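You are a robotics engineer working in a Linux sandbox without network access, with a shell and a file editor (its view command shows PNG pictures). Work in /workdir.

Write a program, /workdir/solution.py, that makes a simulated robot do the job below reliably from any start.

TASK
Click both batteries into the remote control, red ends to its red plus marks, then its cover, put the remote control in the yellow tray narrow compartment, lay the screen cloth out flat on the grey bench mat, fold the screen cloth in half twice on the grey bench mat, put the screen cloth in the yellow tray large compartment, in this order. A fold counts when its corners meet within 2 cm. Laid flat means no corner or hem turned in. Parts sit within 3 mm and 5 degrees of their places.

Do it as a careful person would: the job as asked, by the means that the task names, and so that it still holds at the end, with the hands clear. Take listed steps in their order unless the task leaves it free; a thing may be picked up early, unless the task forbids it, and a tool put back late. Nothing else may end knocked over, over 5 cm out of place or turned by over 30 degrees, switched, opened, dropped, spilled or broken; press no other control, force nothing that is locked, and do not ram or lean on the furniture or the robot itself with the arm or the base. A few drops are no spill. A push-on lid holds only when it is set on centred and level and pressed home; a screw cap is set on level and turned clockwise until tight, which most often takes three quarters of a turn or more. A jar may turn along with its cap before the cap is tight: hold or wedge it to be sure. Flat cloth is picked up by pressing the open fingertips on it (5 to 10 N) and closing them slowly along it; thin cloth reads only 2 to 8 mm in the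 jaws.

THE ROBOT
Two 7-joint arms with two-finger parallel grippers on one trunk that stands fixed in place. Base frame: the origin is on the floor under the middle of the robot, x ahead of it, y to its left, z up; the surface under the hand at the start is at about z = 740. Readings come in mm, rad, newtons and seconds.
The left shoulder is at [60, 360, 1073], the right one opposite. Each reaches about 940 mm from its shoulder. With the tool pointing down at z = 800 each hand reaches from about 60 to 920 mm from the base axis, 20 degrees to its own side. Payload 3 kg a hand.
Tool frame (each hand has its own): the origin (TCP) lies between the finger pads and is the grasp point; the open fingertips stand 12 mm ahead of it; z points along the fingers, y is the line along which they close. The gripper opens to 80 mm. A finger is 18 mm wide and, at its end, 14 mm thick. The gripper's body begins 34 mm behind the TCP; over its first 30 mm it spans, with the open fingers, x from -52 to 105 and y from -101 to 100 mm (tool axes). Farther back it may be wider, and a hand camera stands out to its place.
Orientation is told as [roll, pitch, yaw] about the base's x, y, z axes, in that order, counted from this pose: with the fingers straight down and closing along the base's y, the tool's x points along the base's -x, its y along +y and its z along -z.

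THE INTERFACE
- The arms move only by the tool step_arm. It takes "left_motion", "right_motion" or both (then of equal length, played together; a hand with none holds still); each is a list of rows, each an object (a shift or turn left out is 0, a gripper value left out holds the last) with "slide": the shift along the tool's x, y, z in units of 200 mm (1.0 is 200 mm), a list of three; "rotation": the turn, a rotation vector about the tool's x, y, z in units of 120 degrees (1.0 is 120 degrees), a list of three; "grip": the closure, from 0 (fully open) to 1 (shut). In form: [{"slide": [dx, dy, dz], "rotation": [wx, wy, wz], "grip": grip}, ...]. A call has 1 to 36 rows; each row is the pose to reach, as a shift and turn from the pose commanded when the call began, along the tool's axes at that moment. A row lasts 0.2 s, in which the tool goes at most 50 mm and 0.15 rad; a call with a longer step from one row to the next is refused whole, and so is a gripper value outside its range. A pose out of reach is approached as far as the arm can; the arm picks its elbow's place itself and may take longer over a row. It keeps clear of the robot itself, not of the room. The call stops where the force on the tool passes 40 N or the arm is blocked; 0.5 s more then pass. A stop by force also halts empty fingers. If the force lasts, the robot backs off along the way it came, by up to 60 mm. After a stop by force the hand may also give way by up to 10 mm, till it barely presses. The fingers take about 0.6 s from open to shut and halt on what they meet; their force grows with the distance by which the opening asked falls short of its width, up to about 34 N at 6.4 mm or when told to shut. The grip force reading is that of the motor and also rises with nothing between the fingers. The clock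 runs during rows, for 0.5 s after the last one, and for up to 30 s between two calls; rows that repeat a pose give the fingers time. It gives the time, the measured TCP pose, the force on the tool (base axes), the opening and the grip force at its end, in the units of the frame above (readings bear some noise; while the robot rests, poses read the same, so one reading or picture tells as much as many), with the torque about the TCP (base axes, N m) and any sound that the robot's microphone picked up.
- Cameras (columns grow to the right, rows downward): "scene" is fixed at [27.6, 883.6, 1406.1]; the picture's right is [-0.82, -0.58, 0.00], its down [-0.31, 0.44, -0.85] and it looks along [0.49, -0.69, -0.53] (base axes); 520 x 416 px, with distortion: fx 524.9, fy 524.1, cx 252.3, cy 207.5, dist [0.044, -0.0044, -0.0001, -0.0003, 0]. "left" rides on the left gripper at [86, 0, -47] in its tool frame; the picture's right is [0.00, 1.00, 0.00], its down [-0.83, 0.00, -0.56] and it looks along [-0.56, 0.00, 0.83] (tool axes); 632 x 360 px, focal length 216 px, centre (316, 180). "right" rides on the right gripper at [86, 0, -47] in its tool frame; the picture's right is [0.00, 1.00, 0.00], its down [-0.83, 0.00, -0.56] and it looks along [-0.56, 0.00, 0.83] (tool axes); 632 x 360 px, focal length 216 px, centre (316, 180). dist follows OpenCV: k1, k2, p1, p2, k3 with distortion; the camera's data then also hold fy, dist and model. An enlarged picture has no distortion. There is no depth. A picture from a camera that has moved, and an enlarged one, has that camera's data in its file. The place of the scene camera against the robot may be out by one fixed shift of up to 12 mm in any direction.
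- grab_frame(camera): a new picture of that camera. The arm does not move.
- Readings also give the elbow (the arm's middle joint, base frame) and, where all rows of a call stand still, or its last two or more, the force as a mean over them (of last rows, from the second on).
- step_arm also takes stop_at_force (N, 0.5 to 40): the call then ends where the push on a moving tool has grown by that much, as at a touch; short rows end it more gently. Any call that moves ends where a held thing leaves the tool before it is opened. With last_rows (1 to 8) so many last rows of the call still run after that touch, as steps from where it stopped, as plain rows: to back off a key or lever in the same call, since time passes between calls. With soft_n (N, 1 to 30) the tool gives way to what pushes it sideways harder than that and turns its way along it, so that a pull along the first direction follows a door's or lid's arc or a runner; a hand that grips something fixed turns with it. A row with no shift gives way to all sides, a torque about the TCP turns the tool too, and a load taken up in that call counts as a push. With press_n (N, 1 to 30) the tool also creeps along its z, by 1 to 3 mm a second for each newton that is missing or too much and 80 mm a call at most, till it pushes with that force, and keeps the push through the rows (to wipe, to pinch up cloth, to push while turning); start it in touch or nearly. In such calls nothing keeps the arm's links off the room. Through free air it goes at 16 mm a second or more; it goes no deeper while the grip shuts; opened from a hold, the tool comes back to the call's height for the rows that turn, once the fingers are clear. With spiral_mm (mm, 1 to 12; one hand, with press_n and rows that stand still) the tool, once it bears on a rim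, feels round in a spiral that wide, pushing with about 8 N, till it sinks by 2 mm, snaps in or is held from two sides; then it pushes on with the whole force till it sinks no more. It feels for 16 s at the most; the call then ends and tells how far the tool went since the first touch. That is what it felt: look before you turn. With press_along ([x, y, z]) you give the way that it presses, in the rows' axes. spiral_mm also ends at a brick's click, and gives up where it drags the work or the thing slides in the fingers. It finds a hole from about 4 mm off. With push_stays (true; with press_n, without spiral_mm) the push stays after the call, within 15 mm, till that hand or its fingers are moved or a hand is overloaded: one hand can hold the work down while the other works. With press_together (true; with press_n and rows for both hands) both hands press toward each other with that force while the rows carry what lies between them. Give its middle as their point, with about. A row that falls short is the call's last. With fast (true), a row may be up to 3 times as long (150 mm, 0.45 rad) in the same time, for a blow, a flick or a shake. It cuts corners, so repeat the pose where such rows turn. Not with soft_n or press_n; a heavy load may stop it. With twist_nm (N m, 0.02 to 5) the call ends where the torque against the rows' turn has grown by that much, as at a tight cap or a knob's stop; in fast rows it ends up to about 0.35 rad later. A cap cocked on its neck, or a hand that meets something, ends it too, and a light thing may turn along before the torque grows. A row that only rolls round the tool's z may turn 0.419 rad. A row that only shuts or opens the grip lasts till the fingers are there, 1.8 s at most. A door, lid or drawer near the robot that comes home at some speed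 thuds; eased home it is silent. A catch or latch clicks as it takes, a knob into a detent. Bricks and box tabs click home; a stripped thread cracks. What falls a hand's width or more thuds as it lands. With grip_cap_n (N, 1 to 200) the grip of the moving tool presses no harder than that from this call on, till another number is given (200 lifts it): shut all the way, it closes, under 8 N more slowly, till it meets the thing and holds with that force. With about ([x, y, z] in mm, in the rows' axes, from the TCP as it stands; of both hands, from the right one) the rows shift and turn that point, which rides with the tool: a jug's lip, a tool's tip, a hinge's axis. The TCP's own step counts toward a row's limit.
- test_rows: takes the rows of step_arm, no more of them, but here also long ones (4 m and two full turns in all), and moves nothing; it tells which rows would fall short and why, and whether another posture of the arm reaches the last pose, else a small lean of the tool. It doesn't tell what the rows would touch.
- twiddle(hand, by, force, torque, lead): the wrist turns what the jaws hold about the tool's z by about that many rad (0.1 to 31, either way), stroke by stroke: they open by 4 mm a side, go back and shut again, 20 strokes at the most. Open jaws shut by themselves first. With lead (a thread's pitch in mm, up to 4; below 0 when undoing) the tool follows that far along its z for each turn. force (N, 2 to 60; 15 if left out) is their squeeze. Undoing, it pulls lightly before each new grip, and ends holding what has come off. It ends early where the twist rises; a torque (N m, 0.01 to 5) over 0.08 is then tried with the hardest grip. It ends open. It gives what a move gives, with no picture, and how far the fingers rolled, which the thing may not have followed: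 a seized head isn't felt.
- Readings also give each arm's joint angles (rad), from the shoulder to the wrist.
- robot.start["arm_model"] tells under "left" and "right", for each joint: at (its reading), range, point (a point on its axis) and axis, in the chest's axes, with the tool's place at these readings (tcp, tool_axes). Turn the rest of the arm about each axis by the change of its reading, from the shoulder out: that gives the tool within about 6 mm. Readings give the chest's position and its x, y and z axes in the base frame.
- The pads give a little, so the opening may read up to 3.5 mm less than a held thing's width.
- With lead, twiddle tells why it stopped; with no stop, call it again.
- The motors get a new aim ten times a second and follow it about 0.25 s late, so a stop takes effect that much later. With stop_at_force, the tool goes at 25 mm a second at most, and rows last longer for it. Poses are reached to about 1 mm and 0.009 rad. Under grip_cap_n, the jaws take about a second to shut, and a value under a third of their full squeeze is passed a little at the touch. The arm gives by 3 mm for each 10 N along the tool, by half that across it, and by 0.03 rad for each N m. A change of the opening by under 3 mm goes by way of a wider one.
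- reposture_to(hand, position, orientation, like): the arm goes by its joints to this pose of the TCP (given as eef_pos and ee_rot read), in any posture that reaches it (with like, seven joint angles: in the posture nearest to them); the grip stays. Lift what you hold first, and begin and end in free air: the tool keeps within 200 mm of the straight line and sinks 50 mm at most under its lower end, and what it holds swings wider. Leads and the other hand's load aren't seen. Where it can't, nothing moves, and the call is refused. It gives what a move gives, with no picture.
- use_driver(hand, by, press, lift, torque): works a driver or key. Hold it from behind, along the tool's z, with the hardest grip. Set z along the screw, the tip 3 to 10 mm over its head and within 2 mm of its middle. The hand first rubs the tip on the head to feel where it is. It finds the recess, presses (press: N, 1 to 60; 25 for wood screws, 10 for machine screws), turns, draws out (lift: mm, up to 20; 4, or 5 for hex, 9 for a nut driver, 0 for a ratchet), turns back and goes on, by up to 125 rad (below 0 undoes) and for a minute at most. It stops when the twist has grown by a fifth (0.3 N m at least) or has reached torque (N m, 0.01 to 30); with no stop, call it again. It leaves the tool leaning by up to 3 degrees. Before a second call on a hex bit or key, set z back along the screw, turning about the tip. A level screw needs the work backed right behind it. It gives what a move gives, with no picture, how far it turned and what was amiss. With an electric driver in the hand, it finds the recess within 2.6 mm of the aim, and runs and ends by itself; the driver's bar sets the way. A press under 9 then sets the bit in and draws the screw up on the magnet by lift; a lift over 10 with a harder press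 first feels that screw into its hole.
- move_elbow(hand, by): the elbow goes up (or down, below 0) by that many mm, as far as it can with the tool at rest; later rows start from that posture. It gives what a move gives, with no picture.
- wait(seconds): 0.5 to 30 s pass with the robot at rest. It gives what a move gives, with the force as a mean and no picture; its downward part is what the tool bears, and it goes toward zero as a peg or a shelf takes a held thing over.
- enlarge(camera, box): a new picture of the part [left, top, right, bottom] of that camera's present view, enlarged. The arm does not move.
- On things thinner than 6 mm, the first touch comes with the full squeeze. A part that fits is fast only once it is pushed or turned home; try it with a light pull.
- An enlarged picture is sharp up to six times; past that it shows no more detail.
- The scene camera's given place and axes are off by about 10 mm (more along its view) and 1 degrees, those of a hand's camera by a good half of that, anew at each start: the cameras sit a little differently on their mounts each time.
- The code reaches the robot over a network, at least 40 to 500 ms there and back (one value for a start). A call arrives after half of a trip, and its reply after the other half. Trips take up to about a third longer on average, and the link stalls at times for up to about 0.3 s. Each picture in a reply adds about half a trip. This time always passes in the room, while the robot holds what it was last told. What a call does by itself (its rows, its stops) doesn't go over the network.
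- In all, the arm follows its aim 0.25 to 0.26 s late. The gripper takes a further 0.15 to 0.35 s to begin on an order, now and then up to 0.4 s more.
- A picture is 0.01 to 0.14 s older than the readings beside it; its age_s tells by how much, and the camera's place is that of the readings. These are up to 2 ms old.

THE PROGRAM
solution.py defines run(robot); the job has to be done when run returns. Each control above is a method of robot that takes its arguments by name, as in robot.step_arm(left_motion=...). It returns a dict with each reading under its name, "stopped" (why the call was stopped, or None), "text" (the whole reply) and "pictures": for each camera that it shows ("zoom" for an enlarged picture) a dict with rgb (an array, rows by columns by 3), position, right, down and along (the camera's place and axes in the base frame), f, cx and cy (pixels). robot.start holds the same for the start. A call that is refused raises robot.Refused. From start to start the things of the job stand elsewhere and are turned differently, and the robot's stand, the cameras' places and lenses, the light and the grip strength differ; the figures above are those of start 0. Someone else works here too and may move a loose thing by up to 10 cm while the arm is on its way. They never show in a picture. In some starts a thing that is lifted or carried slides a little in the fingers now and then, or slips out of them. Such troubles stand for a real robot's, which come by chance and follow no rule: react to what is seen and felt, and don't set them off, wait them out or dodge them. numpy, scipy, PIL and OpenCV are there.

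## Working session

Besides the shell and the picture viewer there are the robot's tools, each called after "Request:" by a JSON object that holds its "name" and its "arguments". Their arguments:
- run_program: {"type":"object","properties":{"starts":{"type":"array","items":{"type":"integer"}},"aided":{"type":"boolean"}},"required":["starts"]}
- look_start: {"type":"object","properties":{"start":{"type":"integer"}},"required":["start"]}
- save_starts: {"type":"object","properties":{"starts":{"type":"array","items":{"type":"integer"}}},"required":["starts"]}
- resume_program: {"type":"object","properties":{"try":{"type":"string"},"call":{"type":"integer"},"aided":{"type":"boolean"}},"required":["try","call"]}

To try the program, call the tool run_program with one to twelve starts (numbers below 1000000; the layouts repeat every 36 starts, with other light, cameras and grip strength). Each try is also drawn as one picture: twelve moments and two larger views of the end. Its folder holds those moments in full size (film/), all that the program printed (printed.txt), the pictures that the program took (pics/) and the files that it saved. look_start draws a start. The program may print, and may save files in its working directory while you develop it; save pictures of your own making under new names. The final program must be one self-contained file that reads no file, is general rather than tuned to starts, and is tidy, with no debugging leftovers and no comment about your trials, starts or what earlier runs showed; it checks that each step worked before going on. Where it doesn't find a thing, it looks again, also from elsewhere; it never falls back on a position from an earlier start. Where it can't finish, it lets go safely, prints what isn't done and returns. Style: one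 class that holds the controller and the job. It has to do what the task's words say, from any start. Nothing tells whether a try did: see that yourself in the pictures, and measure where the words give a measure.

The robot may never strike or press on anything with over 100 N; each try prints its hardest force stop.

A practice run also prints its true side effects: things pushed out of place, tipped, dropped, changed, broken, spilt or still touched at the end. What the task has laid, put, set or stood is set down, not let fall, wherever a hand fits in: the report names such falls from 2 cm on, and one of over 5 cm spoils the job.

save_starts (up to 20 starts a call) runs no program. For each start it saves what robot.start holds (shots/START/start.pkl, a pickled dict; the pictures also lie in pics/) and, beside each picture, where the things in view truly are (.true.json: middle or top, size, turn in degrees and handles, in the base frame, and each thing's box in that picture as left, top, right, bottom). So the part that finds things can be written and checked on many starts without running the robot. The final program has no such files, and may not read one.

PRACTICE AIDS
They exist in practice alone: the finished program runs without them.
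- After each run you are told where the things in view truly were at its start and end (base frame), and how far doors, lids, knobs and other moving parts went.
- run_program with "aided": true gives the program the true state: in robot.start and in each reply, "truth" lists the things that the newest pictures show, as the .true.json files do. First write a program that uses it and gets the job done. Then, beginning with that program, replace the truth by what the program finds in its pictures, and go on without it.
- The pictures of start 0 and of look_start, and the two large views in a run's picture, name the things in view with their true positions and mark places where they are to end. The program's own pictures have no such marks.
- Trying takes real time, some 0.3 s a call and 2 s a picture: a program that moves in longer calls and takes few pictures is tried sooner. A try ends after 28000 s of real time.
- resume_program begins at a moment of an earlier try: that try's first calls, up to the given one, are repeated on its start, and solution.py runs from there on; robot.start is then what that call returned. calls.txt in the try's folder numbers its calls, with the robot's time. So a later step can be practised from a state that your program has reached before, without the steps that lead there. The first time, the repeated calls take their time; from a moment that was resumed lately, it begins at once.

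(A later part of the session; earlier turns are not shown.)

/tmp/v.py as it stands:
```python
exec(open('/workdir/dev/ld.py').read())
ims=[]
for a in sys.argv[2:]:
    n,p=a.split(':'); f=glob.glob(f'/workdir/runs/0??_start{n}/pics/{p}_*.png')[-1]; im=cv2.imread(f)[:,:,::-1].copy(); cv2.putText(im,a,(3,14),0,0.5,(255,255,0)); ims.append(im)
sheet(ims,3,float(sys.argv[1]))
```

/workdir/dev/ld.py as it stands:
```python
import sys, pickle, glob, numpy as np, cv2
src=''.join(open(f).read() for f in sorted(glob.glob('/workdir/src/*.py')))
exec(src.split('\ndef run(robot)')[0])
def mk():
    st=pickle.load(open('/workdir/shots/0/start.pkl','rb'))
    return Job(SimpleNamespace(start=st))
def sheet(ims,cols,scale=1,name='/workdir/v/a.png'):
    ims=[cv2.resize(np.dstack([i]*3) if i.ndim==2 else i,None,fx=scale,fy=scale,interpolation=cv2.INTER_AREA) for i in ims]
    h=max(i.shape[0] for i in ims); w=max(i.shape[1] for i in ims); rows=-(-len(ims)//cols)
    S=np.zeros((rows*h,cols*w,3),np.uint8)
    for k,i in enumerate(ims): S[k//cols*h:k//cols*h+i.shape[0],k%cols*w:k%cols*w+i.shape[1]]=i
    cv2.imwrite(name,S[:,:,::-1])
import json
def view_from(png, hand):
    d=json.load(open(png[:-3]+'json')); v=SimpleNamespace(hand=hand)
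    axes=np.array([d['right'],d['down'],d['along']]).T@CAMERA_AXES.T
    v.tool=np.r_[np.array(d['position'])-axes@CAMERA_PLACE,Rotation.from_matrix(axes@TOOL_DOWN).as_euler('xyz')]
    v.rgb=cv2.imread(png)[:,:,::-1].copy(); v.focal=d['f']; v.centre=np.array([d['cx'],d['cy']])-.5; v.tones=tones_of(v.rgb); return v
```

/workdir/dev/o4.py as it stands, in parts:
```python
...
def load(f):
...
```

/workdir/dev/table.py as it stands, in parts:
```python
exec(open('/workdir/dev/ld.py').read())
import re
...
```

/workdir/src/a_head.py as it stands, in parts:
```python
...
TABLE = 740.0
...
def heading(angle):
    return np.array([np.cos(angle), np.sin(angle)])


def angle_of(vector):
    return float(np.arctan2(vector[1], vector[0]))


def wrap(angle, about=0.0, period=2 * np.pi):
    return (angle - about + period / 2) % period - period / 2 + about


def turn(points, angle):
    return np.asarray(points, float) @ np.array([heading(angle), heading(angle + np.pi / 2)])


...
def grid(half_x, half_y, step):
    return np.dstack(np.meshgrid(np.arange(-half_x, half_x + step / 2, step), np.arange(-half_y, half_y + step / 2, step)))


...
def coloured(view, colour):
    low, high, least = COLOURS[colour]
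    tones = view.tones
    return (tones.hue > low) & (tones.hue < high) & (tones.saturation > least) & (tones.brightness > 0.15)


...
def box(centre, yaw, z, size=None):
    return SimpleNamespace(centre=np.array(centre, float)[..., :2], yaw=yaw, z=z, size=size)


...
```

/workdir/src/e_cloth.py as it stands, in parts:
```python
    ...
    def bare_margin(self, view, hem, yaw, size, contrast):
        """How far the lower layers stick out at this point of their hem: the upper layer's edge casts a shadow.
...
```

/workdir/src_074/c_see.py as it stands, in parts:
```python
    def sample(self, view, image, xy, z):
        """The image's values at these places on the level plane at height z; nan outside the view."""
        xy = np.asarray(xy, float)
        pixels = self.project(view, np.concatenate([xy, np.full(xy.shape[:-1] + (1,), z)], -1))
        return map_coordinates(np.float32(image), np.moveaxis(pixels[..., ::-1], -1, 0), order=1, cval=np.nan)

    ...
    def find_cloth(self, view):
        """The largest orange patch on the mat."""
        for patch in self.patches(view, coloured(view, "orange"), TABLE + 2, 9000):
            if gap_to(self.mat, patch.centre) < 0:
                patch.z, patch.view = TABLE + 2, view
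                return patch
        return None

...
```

Request:
{"name": "run_program", "arguments": {"starts": [7489,7529,7568,7608,7650,7694,7737,7767,7806,7823,7863,7886], "aided": false}}

```text
start 7489: the program ran to its end; ended at 632 s after 313 calls; force stops 0; side effects: none; picture: runs/075_start7489/film.png
truly, at the start (base frame, mm): remote control middle [379.0, -177.0, 761.0], turned 98.0 degrees; battery middle [436.0, -110.0, 755.0], turned 98.0 degrees; battery middle [471.0, -105.0, 755.0], turned -82.0 degrees; battery cover middle [467.0, -216.0, 757.0], turned 92.0 degrees; yellow tray narrow compartment top [601.0, 412.0, 744.0], turned -79.0 degrees; screen cloth middle [427.0, 127.0, 753.0], its own corners [[355.0, -12.0, 741.0], [551.0, 64.0, 741.0], [495.0, 254.0, 744.0], [290.0, 179.0, 742.0]], 43% lying open; grey bench mat top [480.0, 111.0, 740.0], turned 0.0 degrees; yellow tray large compartment top [450.0, 384.0, 744.0], turned -79.0 degrees; remote board middle [421.0, -172.0, 745.0], turned 8.0 degrees; red loom middle [570.0, -436.0, 743.0]; yellow tray middle [494.0, 392.0, 752.0], turned -79.0 degrees; yellow loom middle [670.0, -436.0, 743.0]; red plug middle [547.0, -518.0, 745.0], turned -85.0 degrees; red plug middle [593.0, -518.0, 745.0], turned -95.0 degrees; yellow plug middle [647.0, -518.0, 745.0], turned -76.0 degrees
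truly, at the end (base frame, mm): remote control middle [602.0, 411.0, 757.0], turned 101.0 degrees; battery cover middle [611.0, 362.0, 762.0], turned 100.0 degrees; yellow tray narrow compartment top [601.0, 412.0, 744.0], turned -79.0 degrees; screen cloth middle [457.0, 393.0, 756.0], its own corners [[539.0, 331.0, 745.0], [546.0, 338.0, 745.0], [542.0, 338.0, 745.0], [534.0, 350.0, 745.0]], 24% lying open; grey bench mat top [480.0, 111.0, 740.0], turned 0.0 degrees; yellow tray large compartment top [450.0, 384.0, 744.0], turned -79.0 degrees; pilot bulb middle [550.0, 610.0, 765.0], turned -90.0 degrees; red plug middle [547.0, -518.0, 745.0], turned -85.0 degrees; control knob middle [595.0, 610.0, 756.0], turned -40.0 degrees; control knob middle [597.0, 655.0, 756.0], turned -125.0 degrees; control knob middle [595.0, 700.0, 756.0], turned -70.0 degrees; red plug middle [593.0, -518.0, 745.0], turned -95.0 degrees; smoothing capacitor middle [647.0, 685.0, 778.0], turned -90.0 degrees; fuse cap middle [647.0, 620.0, 761.0], turned -90.0 degrees; yellow tray middle [494.0, 392.0, 752.0], turned -79.0 degrees; fittings board middle [625.0, 655.0, 750.0], turned -90.0 degrees
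The job is done.

start 7529: the program ran to its end; ended at 639 s after 365 calls; force stops 0; side effects: none; picture: runs/075_start7529/film.png
truly, at the start (base frame, mm): remote control middle [451.0, -130.0, 761.0], turned 53.0 degrees; battery middle [539.0, -121.0, 755.0], turned 53.0 degrees; battery middle [568.0, -143.0, 755.0], turned -127.0 degrees; battery cover middle [486.0, -219.0, 757.0], turned 47.0 degrees; yellow tray narrow compartment top [602.0, 335.0, 744.0], turned -116.0 degrees; screen cloth middle [438.0, 112.0, 753.0], its own corners [[356.0, -22.0, 741.0], [557.0, 39.0, 741.0], [516.0, 233.0, 744.0], [306.0, 174.0, 742.0]], 43% lying open; grey bench mat top [480.0, 111.0, 740.0], turned 0.0 degrees; yellow tray large compartment top [463.0, 403.0, 744.0], turned -116.0 degrees; remote board middle [485.0, -155.0, 745.0], turned -37.0 degrees; red loom middle [570.0, -436.0, 743.0]; yellow tray middle [504.0, 383.0, 752.0], turned -116.0 degrees; yellow loom middle [670.0, -436.0, 743.0]; red plug middle [547.0, -518.0, 745.0], turned -85.0 degrees; red plug middle [593.0, -518.0, 745.0], turned -95.0 degrees; yellow plug middle [647.0, -518.0, 745.0], turned -76.0 degrees
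truly, at the end (base frame, mm): remote control middle [604.0, 336.0, 757.0], turned 64.0 degrees; battery cover middle [582.0, 291.0, 762.0], turned 64.0 degrees; yellow tray narrow compartment top [602.0, 335.0, 744.0], turned -116.0 degrees; screen cloth middle [463.0, 402.0, 756.0], its own corners [[503.0, 308.0, 745.0], [508.0, 310.0, 751.0], [506.0, 316.0, 750.0], [508.0, 316.0, 748.0]], 23% lying open; grey bench mat top [480.0, 111.0, 740.0], turned 0.0 degrees; yellow tray large compartment top [464.0, 402.0, 744.0], turned -116.0 degrees; pilot bulb middle [550.0, 610.0, 765.0], turned -90.0 degrees; red plug middle [547.0, -518.0, 745.0], turned -85.0 degrees; control knob middle [595.0, 610.0, 756.0], turned -40.0 degrees; control knob middle [597.0, 655.0, 756.0], turned -125.0 degrees; control knob middle [595.0, 700.0, 756.0], turned -70.0 degrees; red plug middle [593.0, -518.0, 745.0], turned -95.0 degrees; smoothing capacitor middle [647.0, 685.0, 778.0], turned -90.0 degrees; fuse cap middle [647.0, 620.0, 761.0], turned -90.0 degrees; fittings board middle [625.0, 655.0, 750.0], turned -90.0 degrees; red loom middle [570.0, -436.0, 743.0]
The job is done.

start 7568: the program ran to its end; ended at 526 s after 276 calls; force stops 2, the hardest at 40 N; side effects: none; picture: runs/075_start7568/film.png
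truly, at the start (base frame, mm): remote control middle [516.0, -209.0, 761.0], turned -55.0 degrees; battery middle [497.0, -295.0, 755.0], turned -55.0 degrees; battery middle [468.0, -316.0, 755.0], turned 125.0 degrees; battery cover middle [420.0, -215.0, 757.0], turned -61.0 degrees; yellow tray narrow compartment top [603.0, 381.0, 744.0], turned -78.0 degrees; screen cloth middle [472.0, 66.0, 753.0], its own corners [[383.0, -64.0, 741.0], [588.0, -13.0, 741.0], [556.0, 183.0, 744.0], [343.0, 135.0, 742.0]], 42% lying open; grey bench mat top [480.0, 111.0, 740.0], turned 0.0 degrees; yellow tray large compartment top [453.0, 348.0, 744.0], turned -78.0 degrees; yellow tray middle [497.0, 358.0, 752.0], turned -78.0 degrees; remote board middle [481.0, -233.0, 745.0], turned -145.0 degrees; red loom middle [570.0, -436.0, 743.0]; red plug middle [547.0, -518.0, 745.0], turned -85.0 degrees; red plug middle [593.0, -518.0, 745.0], turned -95.0 degrees; yellow loom middle [670.0, -436.0, 743.0]
truly, at the end (base frame, mm): remote control middle [603.0, 382.0, 757.0], turned 103.0 degrees; battery cover middle [614.0, 333.0, 762.0], turned 102.0 degrees; yellow tray narrow compartment top [603.0, 381.0, 744.0], turned -78.0 degrees; screen cloth middle [452.0, 352.0, 755.0], its own corners [[528.0, 281.0, 745.0], [534.0, 291.0, 747.0], [534.0, 291.0, 745.0], [528.0, 292.0, 745.0]], 22% lying open; grey bench mat top [480.0, 111.0, 740.0], turned 0.0 degrees; yellow tray large compartment top [453.0, 348.0, 744.0], turned -78.0 degrees; pilot bulb middle [550.0, 610.0, 765.0], turned -90.0 degrees; red plug middle [547.0, -518.0, 745.0], turned -85.0 degrees; control knob middle [595.0, 610.0, 756.0], turned -40.0 degrees; control knob middle [597.0, 655.0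, 756.0], turned -125.0 degrees; control knob middle [595.0, 700.0, 756.0], turned -70.0 degrees; red plug middle [593.0, -518.0, 745.0], turned -95.0 degrees; smoothing capacitor middle [647.0, 685.0, 778.0], turned -90.0 degrees; fuse cap middle [647.0, 620.0, 761.0], turned -90.0 degrees; fittings board middle [625.0, 655.0, 750.0], turned -90.0 degrees; red loom middle [570.0, -436.0, 743.0]
The job is done.

start 7608: the program ran to its end; ended at 628 s after 309 calls; force stops 1, the hardest at 40 N; side effects: none; picture: runs/075_start7608/film.png
truly, at the start (base frame, mm): remote control middle [404.0, -131.0, 761.0], turned 117.0 degrees; battery middle [434.0, -48.0, 755.0], turned 117.0 degrees; battery middle [466.0, -32.0, 755.0], turned -63.0 degrees; battery cover middle [499.0, -138.0, 757.0], turned 111.0 degrees; yellow tray narrow compartment top [586.0, 401.0, 744.0], turned -81.0 degrees; screen cloth middle [434.0, 109.0, 753.0], its own corners [[341.0, -17.0, 741.0], [547.0, 26.0, 741.0], [523.0, 222.0, 744.0], [308.0, 182.0, 742.0]], 43% lying open; grey bench mat top [480.0, 111.0, 740.0], turned 0.0 degrees; yellow tray large compartment top [434.0, 378.0, 744.0], turned -81.0 degrees; yellow loom middle [670.0, -436.0, 743.0]; red loom middle [570.0, -436.0, 743.0]; remote board middle [441.0, -112.0, 745.0], turned 27.0 degrees; yellow tray middle [478.0, 384.0, 752.0], turned -81.0 degrees; yellow plug middle [647.0, -518.0, 745.0], turned -76.0 degrees; red plug middle [593.0, -518.0, 745.0], turned -95.0 degrees; yellow plug middle [693.0, -518.0, 745.0], turned -109.0 degrees; red plug middle [547.0, -518.0, 745.0], turned -85.0 degrees
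truly, at the end (base frame, mm): screen cloth middle [440.0, 384.0, 755.0], its own corners [[520.0, 316.0, 745.0], [520.0, 318.0, 749.0], [519.0, 319.0, 747.0], [522.0, 328.0, 747.0]], 24% lying open; grey bench mat top [480.0, 111.0, 740.0], turned 0.0 degrees; red plug middle [547.0, -518.0, 745.0], turned -85.0 degrees; control knob middle [595.0, 610.0, 756.0], turned -40.0 degrees; red plug middle [593.0, -518.0, 745.0], turned -95.0 degrees; fuse cap middle [647.0, 620.0, 761.0], turned -90.0 degrees; yellow tray middle [478.0, 384.0, 752.0], turned -81.0 degrees; fittings board middle [625.0, 655.0, 750.0], turned -90.0 degrees; red loom middle [570.0, -436.0, 743.0]; yellow plug middle [647.0, -518.0, 745.0], turned -76.0 degrees; screening can middle [700.0, 607.0, 778.0], turned -90.0 degrees; screening can middle [700.0, 655.0, 778.0], turned -90.0 degrees; yellow plug middle [693.0, -518.0, 745.0], turned -109.0 degrees; yellow loom middle [670.0, -436.0, 743.0]
The job is done.

start 7650: the program ran to its end; ended at 791 s after 414 calls; force stops 0; side effects: none; picture: runs/075_start7650/film.png
truly, at the start (base frame, mm): remote control middle [487.0, -90.0, 762.0], turned 73.0 degrees; battery middle [577.0, -45.0, 755.0], turned 70.0 degrees; battery middle [611.0, -58.0, 755.0], turned -110.0 degrees; battery cover middle [555.0, -155.0, 757.0], turned 64.0 degrees; yellow tray narrow compartment top [693.0, 364.0, 744.0], turned -96.0 degrees; screen cloth middle [608.0, 92.0, 754.0], its own corners [[510.0, -32.0, 749.0], [718.0, 3.0, 741.0], [701.0, 204.0, 744.0], [485.0, 171.0, 742.0]], 43% lying open; grey bench mat top [530.0, 111.0, 740.0], turned 0.0 degrees; yellow tray large compartment top [540.0, 380.0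, 744.0], turned -96.0 degrees; yellow tray middle [584.0, 375.0, 752.0], turned -96.0 degrees; red loom middle [620.0, -436.0, 743.0]; remote board middle [535.0, -94.0, 745.0], turned -20.0 degrees; yellow loom middle [720.0, -436.0, 743.0]; red plug middle [597.0, -518.0, 745.0], turned -85.0 degrees; red plug middle [643.0, -518.0, 745.0], turned -95.0 degrees; yellow plug middle [697.0, -518.0, 745.0], turned -76.0 degrees; yellow plug middle [743.0, -518.0, 745.0], turned -109.0 degrees
truly, at the end (base frame, mm): remote control middle [694.0, 364.0, 757.0], turned 84.0 degrees; battery cover middle [689.0, 314.0, 762.0], turned 83.0 degrees; yellow tray narrow compartment top [693.0, 364.0, 744.0], turned -96.0 degrees; screen cloth middle [545.0, 385.0, 755.0], its own corners [[595.0, 302.0, 745.0], [614.0, 304.0, 756.0], [616.0, 313.0, 746.0], [615.0, 315.0, 745.0]], 24% lying open; grey bench mat top [530.0, 111.0, 740.0], turned 0.0 degrees; yellow tray large compartment top [540.0, 380.0, 744.0], turned -96.0 degrees; pilot bulb middle [600.0, 610.0, 765.0], turned -90.0 degrees; red plug middle [597.0, -518.0, 745.0], turned -85.0 degrees; control knob middle [645.0, 610.0, 756.0], turned -40.0 degrees; control knob middle [647.0, 655.0, 756.0], turned -125.0 degrees; control knob middle [645.0, 700.0, 756.0], turned -70.0 degrees; red plug middle [643.0, -518.0, 745.0], turned -95.0 degrees; red loom middle [620.0, -436.0, 743.0]; smoothing capacitor middle [697.0, 685.0, 778.0], turned -90.0 degrees; fittings board middle [675.0, 655.0, 750.0], turned -90.0 degrees; fuse cap middle [697.0, 620.0, 761.0], turned -90.0 degrees
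The job is done.

start 7694: the program ran to its end; ended at 701 s after 313 calls; force stops 0; side effects: none; picture: runs/075_start7694/film.png
truly, at the start (base frame, mm): remote control middle [403.0, -274.0, 761.0], turned 165.0 degrees; battery middle [361.0, -196.0, 755.0], turned 165.0 degrees; battery middle [370.0, -161.0, 755.0], turned -15.0 degrees; battery cover middle [472.0, -207.0, 757.0], turned 159.0 degrees; yellow tray narrow compartment top [625.0, 367.0, 744.0], turned -77.0 degrees; screen cloth middle [517.0, 19.0, 753.0], its own corners [[396.0, -81.0, 741.0], [606.0, -89.0, 741.0], [630.0, 108.0, 744.0], [412.0, 121.0, 742.0]], 42% lying open; grey bench mat top [480.0, 60.0, 740.0], turned 0.0 degrees; yellow tray large compartment top [475.0, 334.0, 744.0], turned -77.0 degrees; remote board middle [413.0, -233.0, 745.0], turned 75.0 degrees; red loom middle [570.0, -486.0, 743.0]; red plug middle [547.0, -568.0, 745.0], turned -85.0 degrees; yellow loom middle [670.0, -486.0, 743.0]; yellow tray middle [519.0, 343.0, 752.0], turned -77.0 degrees; red plug middle [593.0, -568.0, 745.0], turned -95.0 degrees; yellow plug middle [647.0, -568.0, 745.0], turned -76.0 degrees; yellow plug middle [693.0, -568.0, 745.0], turned -109.0 degrees
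truly, at the end (base frame, mm): remote control middle [624.0, 370.0, 757.0], turned 103.0 degrees; battery cover middle [635.0, 321.0, 762.0], turned 103.0 degrees; yellow tray narrow compartment top [625.0, 367.0, 744.0], turned -77.0 degrees; screen cloth middle [466.0, 329.0, 753.0], its own corners [[541.0, 253.0, 745.0], [550.0, 265.0, 748.0], [544.0, 265.0, 748.0], [542.0, 262.0, 748.0]], 25% lying open; grey bench mat top [480.0, 60.0, 740.0], turned 0.0 degrees; yellow tray large compartment top [475.0, 334.0, 744.0], turned -77.0 degrees; pilot bulb middle [550.0, 560.0, 765.0], turned -90.0 degrees; red plug middle [547.0, -568.0, 745.0], turned -85.0 degrees; control knob middle [597.0, 605.0, 756.0], turned -125.0 degrees; control knob middle [595.0, 560.0, 756.0], turned -40.0 degrees; red plug middle [593.0, -568.0, 745.0], turned -95.0 degrees; red loom middle [570.0, -486.0, 743.0]; smoothing capacitor middle [647.0, 635.0, 778.0], turned -90.0 degrees; fittings board middle [625.0, 605.0, 750.0], turned -90.0 degrees; fuse cap middle [647.0, 570.0, 761.0], turned -90.0 degrees; yellow plug middle [647.0, -568.0, 745.0], turned -76.0 degrees
The job is done.

start 7737: the program ran to its end; ended at 612 s after 330 calls; force stops 0; side effects: none; picture: runs/075_start7737/film.png
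truly, at the start (base frame, mm): remote control middle [435.0, -72.0, 763.0], turned 58.0 degrees; battery middle [510.0, -51.0, 755.0], turned 56.0 degrees; battery middle [540.0, -71.0, 755.0], turned -124.0 degrees; battery cover middle [465.0, -153.0, 757.0], turned 51.0 degrees; yellow tray narrow compartment top [660.0, 404.0, 744.0], turned -72.0 degrees; screen cloth middle [521.0, 71.0, 753.0], its own corners [[422.0, -55.0, 749.0], [629.0, -21.0, 741.0], [615.0, 182.0, 743.0], [398.0, 151.0, 742.0]], 44% lying open; grey bench mat top [480.0, 111.0, 740.0], turned 0.0 degrees; yellow tray large compartment top [514.0, 356.0, 744.0], turned -72.0 degrees; remote board middle [458.0, -89.0, 745.0], turned -33.0 degrees; red loom middle [570.0, -436.0, 743.0]; yellow tray middle [556.0, 370.0, 752.0], turned -72.0 degrees; yellow loom middle [670.0, -436.0, 743.0]; red plug middle [547.0, -518.0, 745.0], turned -85.0 degrees; red plug middle [593.0, -518.0, 745.0], turned -95.0 degrees; yellow plug middle [647.0, -518.0, 745.0], turned -76.0 degrees; yellow plug middle [693.0, -518.0, 745.0], turned -109.0 degrees
truly, at the end (base frame, mm): remote control middle [658.0, 402.0, 757.0], turned 108.0 degrees; battery cover middle [673.0, 354.0, 762.0], turned 108.0 degrees; screen cloth middle [515.0, 353.0, 755.0], its own corners [[601.0, 316.0, 746.0], [598.0, 300.0, 757.0], [595.0, 301.0, 754.0], [600.0, 299.0, 754.0]], 23% lying open; grey bench mat top [480.0, 111.0, 740.0], turned 0.0 degrees; red plug middle [547.0, -518.0, 745.0], turned -85.0 degrees; control knob middle [595.0, 610.0, 756.0], turned -40.0 degrees; red plug middle [593.0, -518.0, 745.0], turned -95.0 degrees; fuse cap middle [647.0, 620.0, 761.0], turned -90.0 degrees; fittings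 board middle [625.0, 655.0, 750.0], turned -90.0 degrees; red loom middle [570.0, -436.0, 743.0]; yellow plug middle [647.0, -518.0, 745.0], turned -76.0 degrees; screening can middle [700.0, 607.0, 778.0], turned -90.0 degrees; screening can middle [700.0, 655.0, 778.0], turned -90.0 degrees; yellow tray middle [554.0, 369.0, 752.0], turned -72.0 degrees; yellow plug middle [693.0, -518.0, 745.0], turned -109.0 degrees; yellow loom middle [670.0, -436.0, 743.0]
The job is done.

start 7767: the program ran to its end; ended at 531 s after 276 calls; force stops 0; side effects: none; picture: runs/075_start7767/film.png
truly, at the start (base frame, mm): remote control middle [380.0, -349.0, 761.0], turned 174.0 degrees; battery middle [327.0, -279.0, 755.0], turned 174.0 degrees; battery middle [331.0, -243.0, 755.0], turned -6.0 degrees; battery cover middle [439.0, -273.0, 757.0], turned 168.0 degrees; yellow tray narrow compartment top [678.0, 380.0, 744.0], turned -88.0 degrees; screen cloth middle [538.0, 107.0, 753.0], its own corners [[428.0, -6.0, 741.0], [638.0, 8.0, 741.0], [641.0, 206.0, 744.0], [423.0, 196.0, 742.0]], 42% lying open; grey bench mat top [480.0, 111.0, 740.0], turned 0.0 degrees; yellow tray large compartment top [524.0, 375.0, 744.0], turned -88.0 degrees; yellow tray middle [569.0, 376.0, 752.0], turned -88.0 degrees; red loom middle [570.0, -436.0, 743.0]; red plug middle [547.0, -518.0, 745.0], turned -85.0 degrees; red plug middle [593.0, -518.0, 745.0], turned -95.0 degrees; remote board middle [384.0, -308.0, 745.0], turned 84.0 degrees; yellow plug middle [647.0, -518.0, 745.0], turned -76.0 degrees; yellow loom middle [670.0, -436.0, 743.0]; yellow plug middle [693.0, -518.0, 745.0], turned -109.0 degrees
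truly, at the end (base frame, mm): remote control middle [681.0, 381.0, 757.0], turned 92.0 degrees; battery cover middle [682.0, 331.0, 762.0], turned 92.0 degrees; yellow tray narrow compartment top [679.0, 380.0, 744.0], turned -88.0 degrees; screen cloth middle [533.0, 386.0, 756.0], its own corners [[614.0, 326.0, 746.0], [619.0, 324.0, 748.0], [609.0, 321.0, 747.0], [604.0, 321.0, 746.0]], 24% lying open; grey bench mat top [480.0, 111.0, 740.0], turned 0.0 degrees; yellow tray large compartment top [526.0, 375.0, 744.0], turned -88.0 degrees; pilot bulb middle [550.0, 610.0, 765.0], turned -90.0 degrees; red plug middle [547.0, -518.0, 745.0], turned -85.0 degrees; control knob middle [595.0, 610.0, 756.0], turned -40.0 degrees; control knob middle [597.0, 655.0, 756.0], turned -125.0 degrees; control knob middle [595.0, 700.0, 756.0], turned -70.0 degrees; red plug middle [593.0, -518.0, 745.0], turned -95.0 degrees; smoothing capacitor middle [647.0, 685.0, 778.0], turned -90.0 degrees; fuse cap middle [647.0, 620.0, 761.0], turned -90.0 degrees; fittings board middle [625.0, 655.0, 750.0], turned -90.0 degrees; red loom middle [570.0, -436.0, 743.0]
The job is done.

start 7806: the program ran to its end; ended at 576 s after 309 calls; force stops 0; side effects: none; picture: runs/075_start7806/film.png
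truly, at the start (base frame, mm): remote control middle [476.0, -199.0, 761.0], turned 73.0 degrees; battery middle [555.0, -160.0, 755.0], turned 73.0 degrees; battery middle [589.0, -170.0, 755.0], turned -107.0 degrees; battery cover middle [540.0, -270.0, 757.0], turned 67.0 degrees; yellow tray narrow compartment top [655.0, 330.0, 744.0], turned -100.0 degrees; screen cloth middle [530.0, 100.0, 753.0], its own corners [[457.0, -39.0, 741.0], [654.0, 36.0, 741.0], [599.0, 226.0, 744.0], [394.0, 153.0, 742.0]], 43% lying open; grey bench mat top [480.0, 111.0, 740.0], turned 0.0 degrees; yellow tray large compartment top [504.0, 356.0, 744.0], turned -100.0 degrees; yellow tray middle [548.0, 348.0, 752.0], turned -100.0 degrees; red loom middle [570.0, -436.0, 743.0]; red plug middle [547.0, -518.0, 745.0], turned -85.0 degrees; yellow loom middle [670.0, -436.0, 743.0]; red plug middle [593.0, -518.0, 745.0], turned -95.0 degrees; yellow plug middle [647.0, -518.0, 745.0], turned -76.0 degrees; yellow plug middle [693.0, -518.0, 745.0], turned -109.0 degrees; remote board middle [516.0, -211.0, 745.0], turned -17.0 degrees
truly, at the end (base frame, mm): remote control middle [655.0, 330.0, 757.0], turned 80.0 degrees; battery cover middle [646.0, 281.0, 762.0], turned 80.0 degrees; screen cloth middle [510.0, 365.0, 757.0], its own corners [[569.0, 278.0, 747.0], [568.0, 284.0, 751.0], [566.0, 284.0, 750.0], [569.0, 280.0, 748.0]], 23% lying open; grey bench mat top [480.0, 111.0, 740.0], turned 0.0 degrees; yellow tray large compartment top [504.0, 356.0, 744.0], turned -100.0 degrees; red plug middle [547.0, -518.0, 745.0], turned -85.0 degrees; red plug middle [593.0, -518.0, 745.0], turned -95.0 degrees; fittings board middle [625.0, 655.0, 750.0], turned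 -90.0 degrees; red loom middle [570.0, -436.0, 743.0]; yellow plug middle [647.0, -518.0, 745.0], turned -76.0 degrees; yellow tray middle [547.0, 348.0, 752.0], turned -100.0 degrees; yellow plug middle [693.0, -518.0, 745.0], turned -109.0 degrees; yellow loom middle [670.0, -436.0, 743.0]
The job is done.

start 7823: the program ran to its end; ended at 613 s after 310 calls; force stops 0; side effects: none; picture: runs/075_start7823/film.png
truly, at the start (base frame, mm): remote control middle [374.0, -143.0, 761.0], turned -8.0 degrees; battery middle [425.0, -215.0, 755.0], turned -8.0 degrees; battery middle [420.0, -250.0, 755.0], turned 172.0 degrees; battery cover middle [313.0, -217.0, 757.0], turned -14.0 degrees; yellow tray narrow compartment top [600.0, 436.0, 744.0], turned -86.0 degrees; screen cloth middle [495.0, 66.0, 753.0], its own corners [[377.0, -38.0, 741.0], [588.0, -39.0, 741.0], [605.0, 158.0, 744.0], [387.0, 164.0, 742.0]], 43% lying open; grey bench mat top [480.0, 111.0, 740.0], turned 0.0 degrees; yellow tray large compartment top [447.0, 425.0, 744.0], turned -86.0 degrees; yellow tray middle [491.0, 428.0, 752.0], turned -86.0 degrees; red loom middle [570.0, -436.0, 743.0]; remote board middle [368.0, -184.0, 745.0], turned -98.0 degrees; yellow loom middle [670.0, -436.0, 743.0]; red plug middle [547.0, -518.0, 745.0], turned -85.0 degrees; red plug middle [593.0, -518.0, 745.0], turned -95.0 degrees; yellow plug middle [647.0, -518.0, 745.0], turned -76.0 degrees; yellow plug middle [693.0, -518.0, 745.0], turned -109.0 degrees
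truly, at the end (base frame, mm): remote control middle [601.0, 437.0, 757.0], turned 94.0 degrees; battery cover middle [604.0, 387.0, 762.0], turned 94.0 degrees; yellow tray narrow compartment top [600.0, 436.0, 744.0], turned -86.0 degrees; screen cloth middle [443.0, 424.0, 755.0], its own corners [[514.0, 348.0, 745.0], [511.0, 341.0, 749.0], [514.0, 349.0, 747.0], [494.0, 355.0, 747.0]], 24% lying open; yellow tray large compartment top [447.0, 425.0, 744.0], turned -86.0 degrees; pilot bulb middle [550.0, 610.0, 765.0], turned -90.0 degrees; red plug middle [547.0, -518.0, 745.0], turned -85.0 degrees; control knob middle [595.0, 610.0, 756.0], turned -40.0 degrees; yellow tray middle [491.0, 428.0, 752.0], turned -86.0 degrees; red plug middle [593.0, -518.0, 745.0], turned -95.0 degrees; fuse cap middle [647.0, 620.0, 761.0], turned -90.0 degrees; fittings board middle [625.0, 655.0, 750.0], turned -90.0 degrees; red loom middle [570.0, -436.0, 743.0]; yellow plug middle [647.0, -518.0, 745.0], turned -76.0 degrees; screening can middle [700.0, 607.0, 778.0], turned -90.0 degrees; screening can middle [700.0, 655.0, 778.0], turned -90.0 degrees
The job is done.

start 7863: the program ran to its end; ended at 562 s after 297 calls; force stops 4, the hardest at 40 N; side effects: none; picture: runs/075_start7863/film.png
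truly, at the start (base frame, mm): remote control middle [445.0, -248.0, 761.0], turned -178.0 degrees; battery middle [383.0, -185.0, 755.0], turned -178.0 degrees; battery middle [382.0, -149.0, 755.0], turned 2.0 degrees; battery cover middle [493.0, -164.0, 757.0], turned 176.0 degrees; yellow tray narrow compartment top [654.0, 346.0, 744.0], turned -68.0 degrees; screen cloth middle [456.0, 35.0, 753.0], its own corners [[384.0, -105.0, 741.0], [580.0, -28.0, 741.0], [524.0, 162.0, 744.0], [319.0, 87.0, 742.0]], 43% lying open; grey bench mat top [480.0, 60.0, 740.0], turned 0.0 degrees; yellow tray large compartment top [512.0, 288.0, 744.0], turned -68.0 degrees; yellow tray middle [554.0, 304.0, 752.0], turned -68.0 degrees; remote board middle [444.0, -206.0, 745.0], turned 92.0 degrees; red loom middle [570.0, -486.0, 743.0]; yellow loom middle [670.0, -486.0, 743.0]; red plug middle [547.0, -568.0, 745.0], turned -85.0 degrees; red plug middle [593.0, -568.0, 745.0], turned -95.0 degrees; yellow plug middle [647.0, -568.0, 745.0], turned -76.0 degrees; yellow plug middle [693.0, -568.0, 745.0], turned -109.0 degrees
truly, at the end (base frame, mm): remote control middle [656.0, 345.0, 757.0], turned 112.0 degrees; battery cover middle [675.0, 299.0, 762.0], turned 113.0 degrees; yellow tray narrow compartment top [655.0, 346.0, 744.0], turned -68.0 degrees; screen cloth middle [509.0, 285.0, 756.0], its own corners [[598.0, 224.0, 746.0], [598.0, 241.0, 747.0], [588.0, 233.0, 751.0], [594.0, 230.0, 748.0]], 23% lying open; grey bench mat top [480.0, 60.0, 740.0], turned 0.0 degrees; pilot bulb middle [550.0, 560.0, 765.0], turned -90.0 degrees; red plug middle [547.0, -568.0, 745.0], turned -85.0 degrees; control knob middle [597.0, 605.0, 756.0], turned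 -125.0 degrees; control knob middle [595.0, 560.0, 756.0], turned -40.0 degrees; control knob middle [595.0, 650.0, 756.0], turned -70.0 degrees; red plug middle [593.0, -568.0, 745.0], turned -95.0 degrees; red loom middle [570.0, -486.0, 743.0]; smoothing capacitor middle [647.0, 635.0, 778.0], turned -90.0 degrees; fittings board middle [625.0, 605.0, 750.0], turned -90.0 degrees; fuse cap middle [647.0, 570.0, 761.0], turned -90.0 degrees; yellow plug middle [647.0, -568.0, 745.0], turned -76.0 degrees
The job is done.

start 7886: the program ran to its end; ended at 716 s after 361 calls; force stops 1, the hardest at 40 N; side effects: none; picture: runs/075_start7886/film.png
truly, at the start (base frame, mm): remote control middle [400.0, -142.0, 761.0], turned 94.0 degrees; battery middle [461.0, -78.0, 755.0], turned 94.0 degrees; battery middle [497.0, -76.0, 755.0], turned -86.0 degrees; battery cover middle [485.0, -187.0, 757.0], turned 88.0 degrees; yellow tray narrow compartment top [612.0, 410.0, 744.0], turned -67.0 degrees; screen cloth middle [517.0, 98.0, 753.0], its own corners [[454.0, -44.0, 755.0], [645.0, 40.0, 741.0], [579.0, 229.0, 743.0], [378.0, 142.0, 742.0]], 43% lying open; grey bench mat top [480.0, 111.0, 740.0], turned 0.0 degrees; yellow tray large compartment top [471.0, 351.0, 744.0], turned -67.0 degrees; remote board middle [442.0, -139.0, 745.0], turned 4.0 degrees; yellow tray middle [512.0, 368.0, 752.0], turned -67.0 degrees; red loom middle [570.0, -436.0, 743.0]; yellow loom middle [670.0, -436.0, 743.0]; red plug middle [593.0, -518.0, 745.0], turned -95.0 degrees; red plug middle [547.0, -518.0, 745.0], turned -85.0 degrees; yellow plug middle [647.0, -518.0, 745.0], turned -76.0 degrees; yellow plug middle [693.0,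 -518.0, 745.0], turned -109.0 degrees
truly, at the end (base frame, mm): screen cloth middle [476.0, 366.0, 755.0], its own corners [[575.0, 338.0, 745.0], [569.0, 328.0, 758.0], [574.0, 335.0, 755.0], [573.0, 337.0, 747.0]], 25% lying open; grey bench mat top [480.0, 111.0, 740.0], turned 0.0 degrees; yellow tray large compartment top [471.0, 351.0, 744.0], turned -67.0 degrees; red plug middle [547.0, -518.0, 745.0], turned -85.0 degrees; control knob middle [595.0, 610.0, 756.0], turned -40.0 degrees; red plug middle [593.0, -518.0, 745.0], turned -95.0 degrees; fuse cap middle [647.0, 620.0, 761.0], turned -90.0 degrees; fittings board middle [625.0, 655.0, 750.0], turned -90.0 degrees; red loom middle [570.0, -436.0, 743.0]; yellow tray middle [512.0, 368.0, 752.0], turned -67.0 degrees; yellow plug middle [647.0, -518.0, 745.0], turned -76.0 degrees; screening can middle [700.0, 607.0, 778.0], turned -90.0 degrees; screening can middle [700.0, 655.0, 778.0], turned -90.0 degrees; yellow plug middle [693.0, -518.0, 745.0], turned -109.0 degrees; yellow loom middle [670.0, -436.0, 743.0]
The job is done.
```

```bash
cd /workdir && cp solution.py solution_075.py && cat > /tmp/g.py <<'E'
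import numpy as np
D={7489:[[539,331,745],[546,338,745],[542,338,745],[534,350,745]],
7529:[[503,308,745],[508,310,751],[506,316,750],[508,316,748]],
7568:[[528,281,745],[534,291,747],[534,291,745],[528,292,745]],
7608:[[520,316,745],[520,318,749],[519,319,747],[522,328,747]],
7650:[[595,302,745],[614,304,756],[616,313,746],[615,315,745]],
7694:[[541,253,745],[550,265,748],[544,265,748],[542,262,748]],
7737:[[601,316,746],[598,300,757],[595,301,754],[600,299,754]],
7767:[[614,326,746],[619,324,748],[609,321,747],[604,321,746]],
7806:[[569,278,747],[568,284,751],[566,284,750],[569,280,748]],
7823:[[514,348,745],[511,341,749],[514,349,747],[494,355,747]],
7863:[[598,224,746],[598,241,747],[588,233,751],[594,230,748]],
7886:[[575,338,745],[569,328,758],[574,335,755],[573,337,747]]}
for s,K in D.items():
    K=np.array(K,float); d=np.linalg.norm(K[:,None]-K,axis=-1); d2=np.linalg.norm(K[:,None,:2]-K[:,:2],axis=-1)
    print(s,'3D %.1f  2D %.1f'%(d.max(),d2.max()),'ring',[round(d[i,(i+1)%4]) for i in range(4)],'diag',round(d[0,2]),round(d[1,3]))
E
python3 /tmp/g.py; for s in 7489 7650 7737 7823; do ls runs/075_start$s/pics | grep png | tail -9 | tr '\n' ' '; echo; done; sed -n 1,3p runs/075_start7650/calls.txt
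```

```text
7489 3D 19.6  2D 19.6 ring [10, 4, 14, 20] diag 8 17
7529 3D 9.9  2D 9.4 ring [8, 6, 3, 10] diag 10 7
7568 3D 11.8  2D 11.7 ring [12, 2, 6, 11] diag 12 6
7608 3D 12.3  2D 12.2 ring [4, 2, 9, 12] diag 4 10
7650 3D 23.9  2D 23.9 ring [22, 14, 2, 24] diag 24 16
7694 3D 15.3  2D 15.0 ring [15, 6, 4, 10] diag 13 9
7737 3D 19.6  2D 17.0 ring [20, 4, 5, 19] diag 18 4
7767 3D 15.4  2D 15.3 ring [6, 10, 5, 11] diag 7 15
7806 3D 7.3  2D 6.7 ring [7, 2, 5, 2] diag 7 5
7823 3D 22.1  2D 22.0 ring [9, 9, 21, 21] diag 2 22
7863 3D 17.0  2D 17.0 ring [17, 13, 7, 7] diag 14 12
7886 3D 17.5  2D 11.7 ring [17, 9, 8, 3] diag 10 15
284_right.png 297_zoom.png 320_zoom.png 322_zoom.png 324_zoom.png 345_zoom.png 347_zoom.png 350_zoom.png 359_zoom.png 
388_zoom.png 406_zoom.png 424_zoom.png 426_zoom.png 429_zoom.png 450_zoom.png 452_zoom.png 455_zoom.png 465_zoom.png 
300_zoom.png 319_zoom.png 321_zoom.png 323_zoom.png 343_zoom.png 345_zoom.png 348_zoom.png 364_zoom.png 376_zoom.png 
258_right.png 271_zoom.png 290_zoom.png 308_zoom.png 327_zoom.png 329_zoom.png 331_zoom.png 353_zoom.png 355_zoom.png 
1 1.9 s step_arm
2 2.0 s grab_frame
3 2.2 s grab_frame
```

View /workdir/runs/075_start7650/film.png

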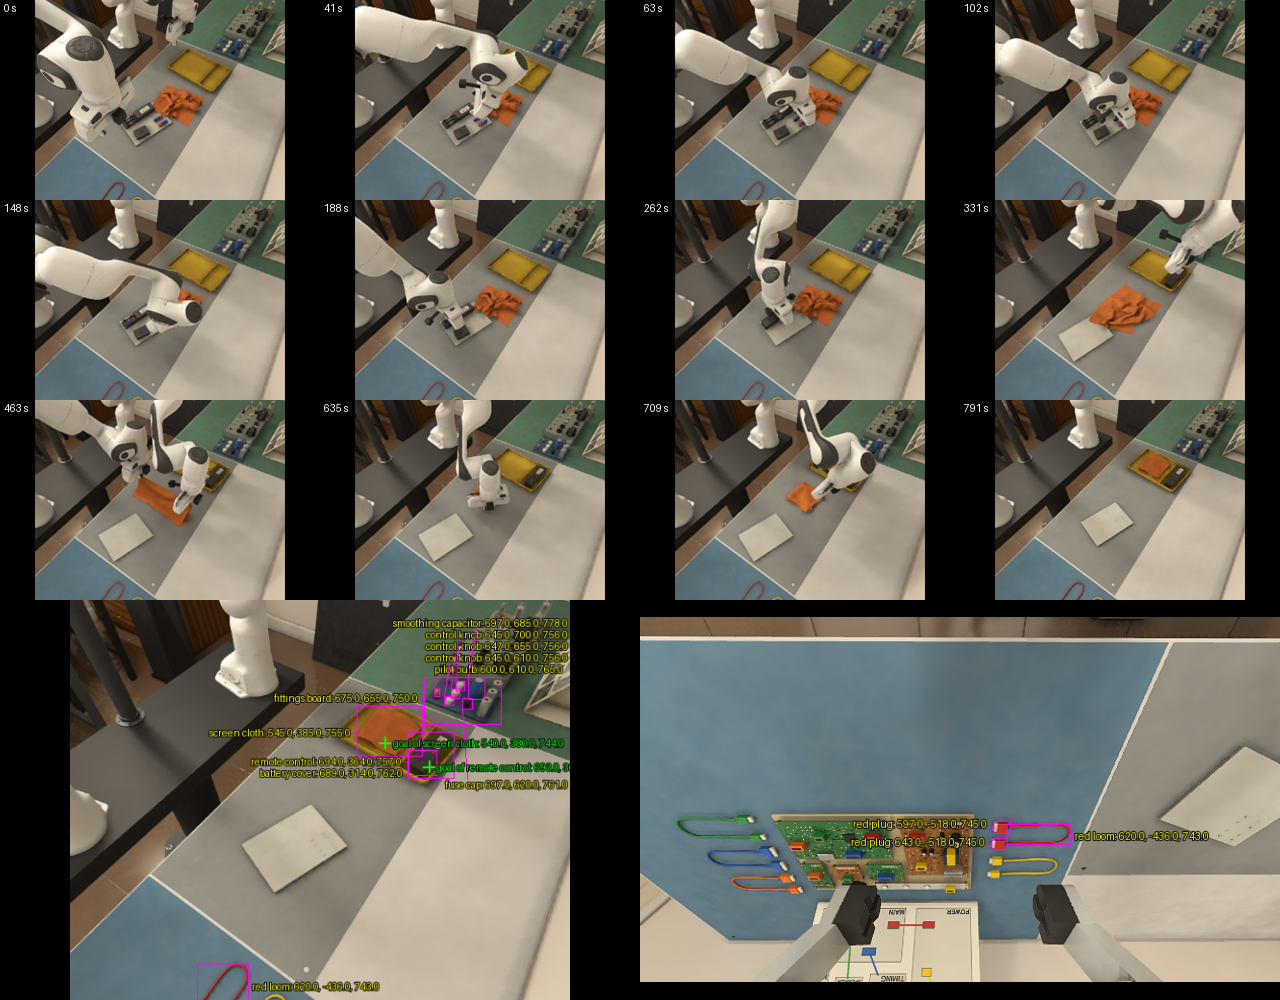

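```bash
cd /workdir && python3 /tmp/v.py 1.0 7650:406 7650:429 7650:455 7823:271 7823:290 7823:308 7823:331 7823:355 7489:350; ls runs/075_start7650/pics | grep png | tail -16 | tr '\n' ' '; echo; cat runs/075_start7823/pics/355_zoom.json | head -c 600
```

```text
309_zoom.png 310_zoom.png 320_left.png 321_right.png 334_zoom.png 352_zoom.png 370_zoom.png 388_zoom.png 406_zoom.png 424_zoom.png 426_zoom.png 429_zoom.png 450_zoom.png 452_zoom.png 455_zoom.png 465_zoom.png 
{"position": [499.8, 427.1, 999.6], "right": [-0.0715, 0.9974, 0.0058], "down": [0.9974, 0.0716, -0.0028], "along": [-0.0032, 0.0057, -1.0], "f": 322.5, "cx": 315.3, "cy": 262.9, "age_s": 0.029}
```

View /workdir/v/a.png

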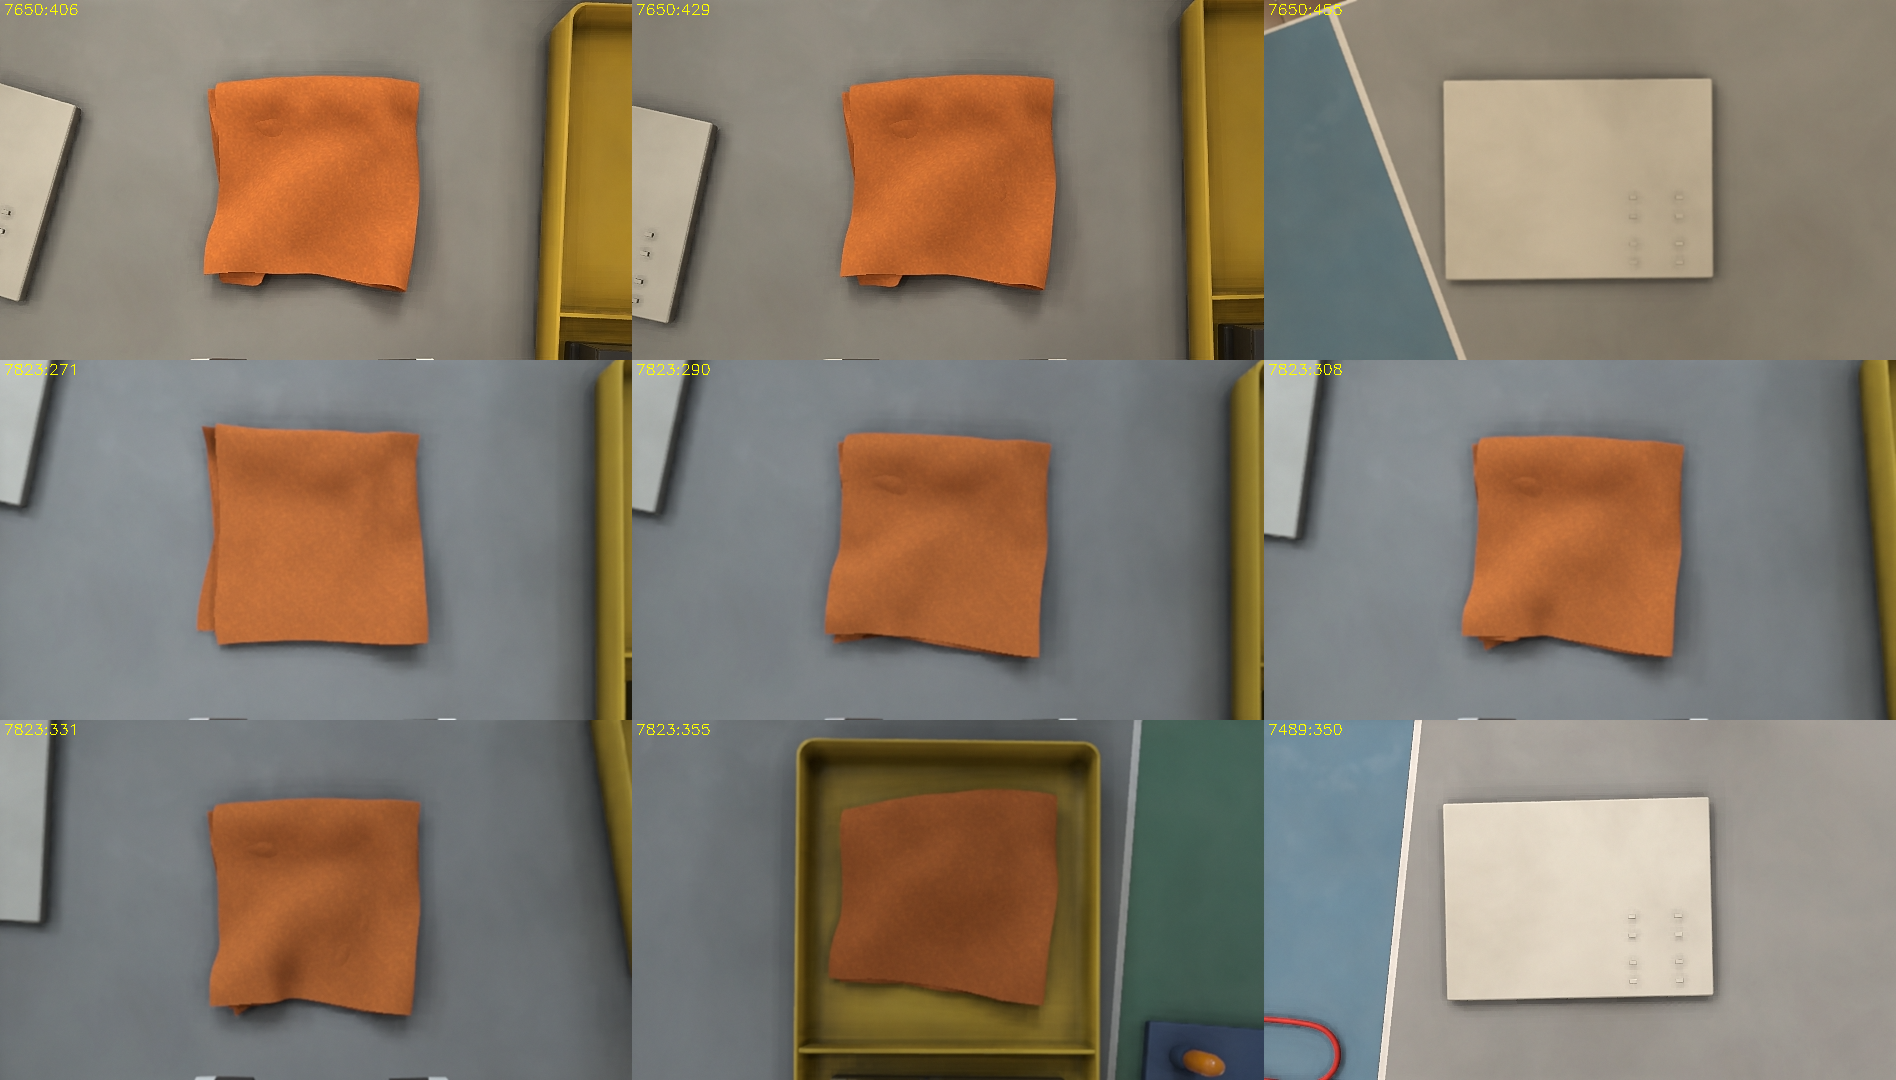

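```bash
cd /workdir && cat > /tmp/q.py <<'E'
exec(open('/workdir/dev/ld.py').read())
exec(open('/tmp/g.py').read().split('for s,K')[0])
j=mk(); j.mat=box(np.array([480.,100]),0,TABLE,np.array([2000.,2000]))
ims=[]
for s,K in D.items():
    K=np.array(K,float); row=[]; last=None
    for f in sorted(glob.glob(f'/workdir/runs/075_start{s}/pics/*_zoom.png'))[-18:]:
        d=json.load(open(f[:-3]+'json'))
        if d['position'][2]>1030: continue
        v=view_from(f,'left')
        c=j.find_cloth(v)
        if not c or np.abs(c.size-160).max()>40: continue
        tray=np.linalg.norm(c.centre-K[:,:2].mean(0))<135 and np.linalg.norm(c.centre-K[:,:2].mean(0))>85 and c.centre[1]>K[:,1].mean()+20
        j.lead=wrap(c.yaw+np.pi/4, angle_of(K[:,:2].mean(0)-c.centre) if tray else -np.pi/4, np.pi/2)
        out,c.aside=turn(c.outline-c.centre,-j.lead).T; c.tip,c.depths=out.max(),out.max()-out
        r=[]
        for side in (1,-1):
            yaw=j.lead+np.pi/2-side*np.pi/4
            P=turn(c.outline[c.depths<45],-yaw)*[side,1]; along,across=P.T
            o,fm=P[(0.4*along-across).argmax()],P[(along-0.4*across).argmax()]
            bare=j.bare_margin(c.view,turn([side*(along.max()-24),across.min()],yaw),yaw,(14,38),0.04)
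            r+=[np.linalg.norm(o-fm), bare and np.hypot(bare+3,along.max()-o[0])]
        if not tray and last is not None and int(f.split('/')[-1][:3])-last<8: last=int(f.split('/')[-1][:3]); continue
        last=int(f.split('/')[-1][:3])
        yaw=j.lead+np.pi/4; o=c.centre+(c.tip-28)*heading(j.lead); G=o+turn(grid(42,42,0.4),yaw)
        b=j.sample(v,v.rgb[...,:2].sum(-1,dtype=float),G,c.z); m=j.sample(v,coloured(v,'orange'),G,c.z)>0.5
        im=np.uint8(np.clip(np.nan_to_num((b/np.median(b[m])-1)*450+150),0,255)); im[~m]=0; im=np.dstack([im]*3).copy()
        cv2.putText(im,'%d %s'%(s,'T' if tray else 'm'),(3,14),0,0.5,(255,255,0)); cv2.putText(im,'n%.0f h%.0f o%.0f'%(r[0],r[1],r[3]),(3,205),0,0.55,(0,255,255),2); row.append(im)
    row=row[:8]; ims+=row+[np.zeros_like(row[0])]*(8-len(row))
sheet(ims[:48],8,1,'/workdir/v/a.png'); sheet(ims[48:],8,1,'/workdir/v/b.png')
E
timeout 100 python3 /tmp/q.py
```

```text
(no output)
```

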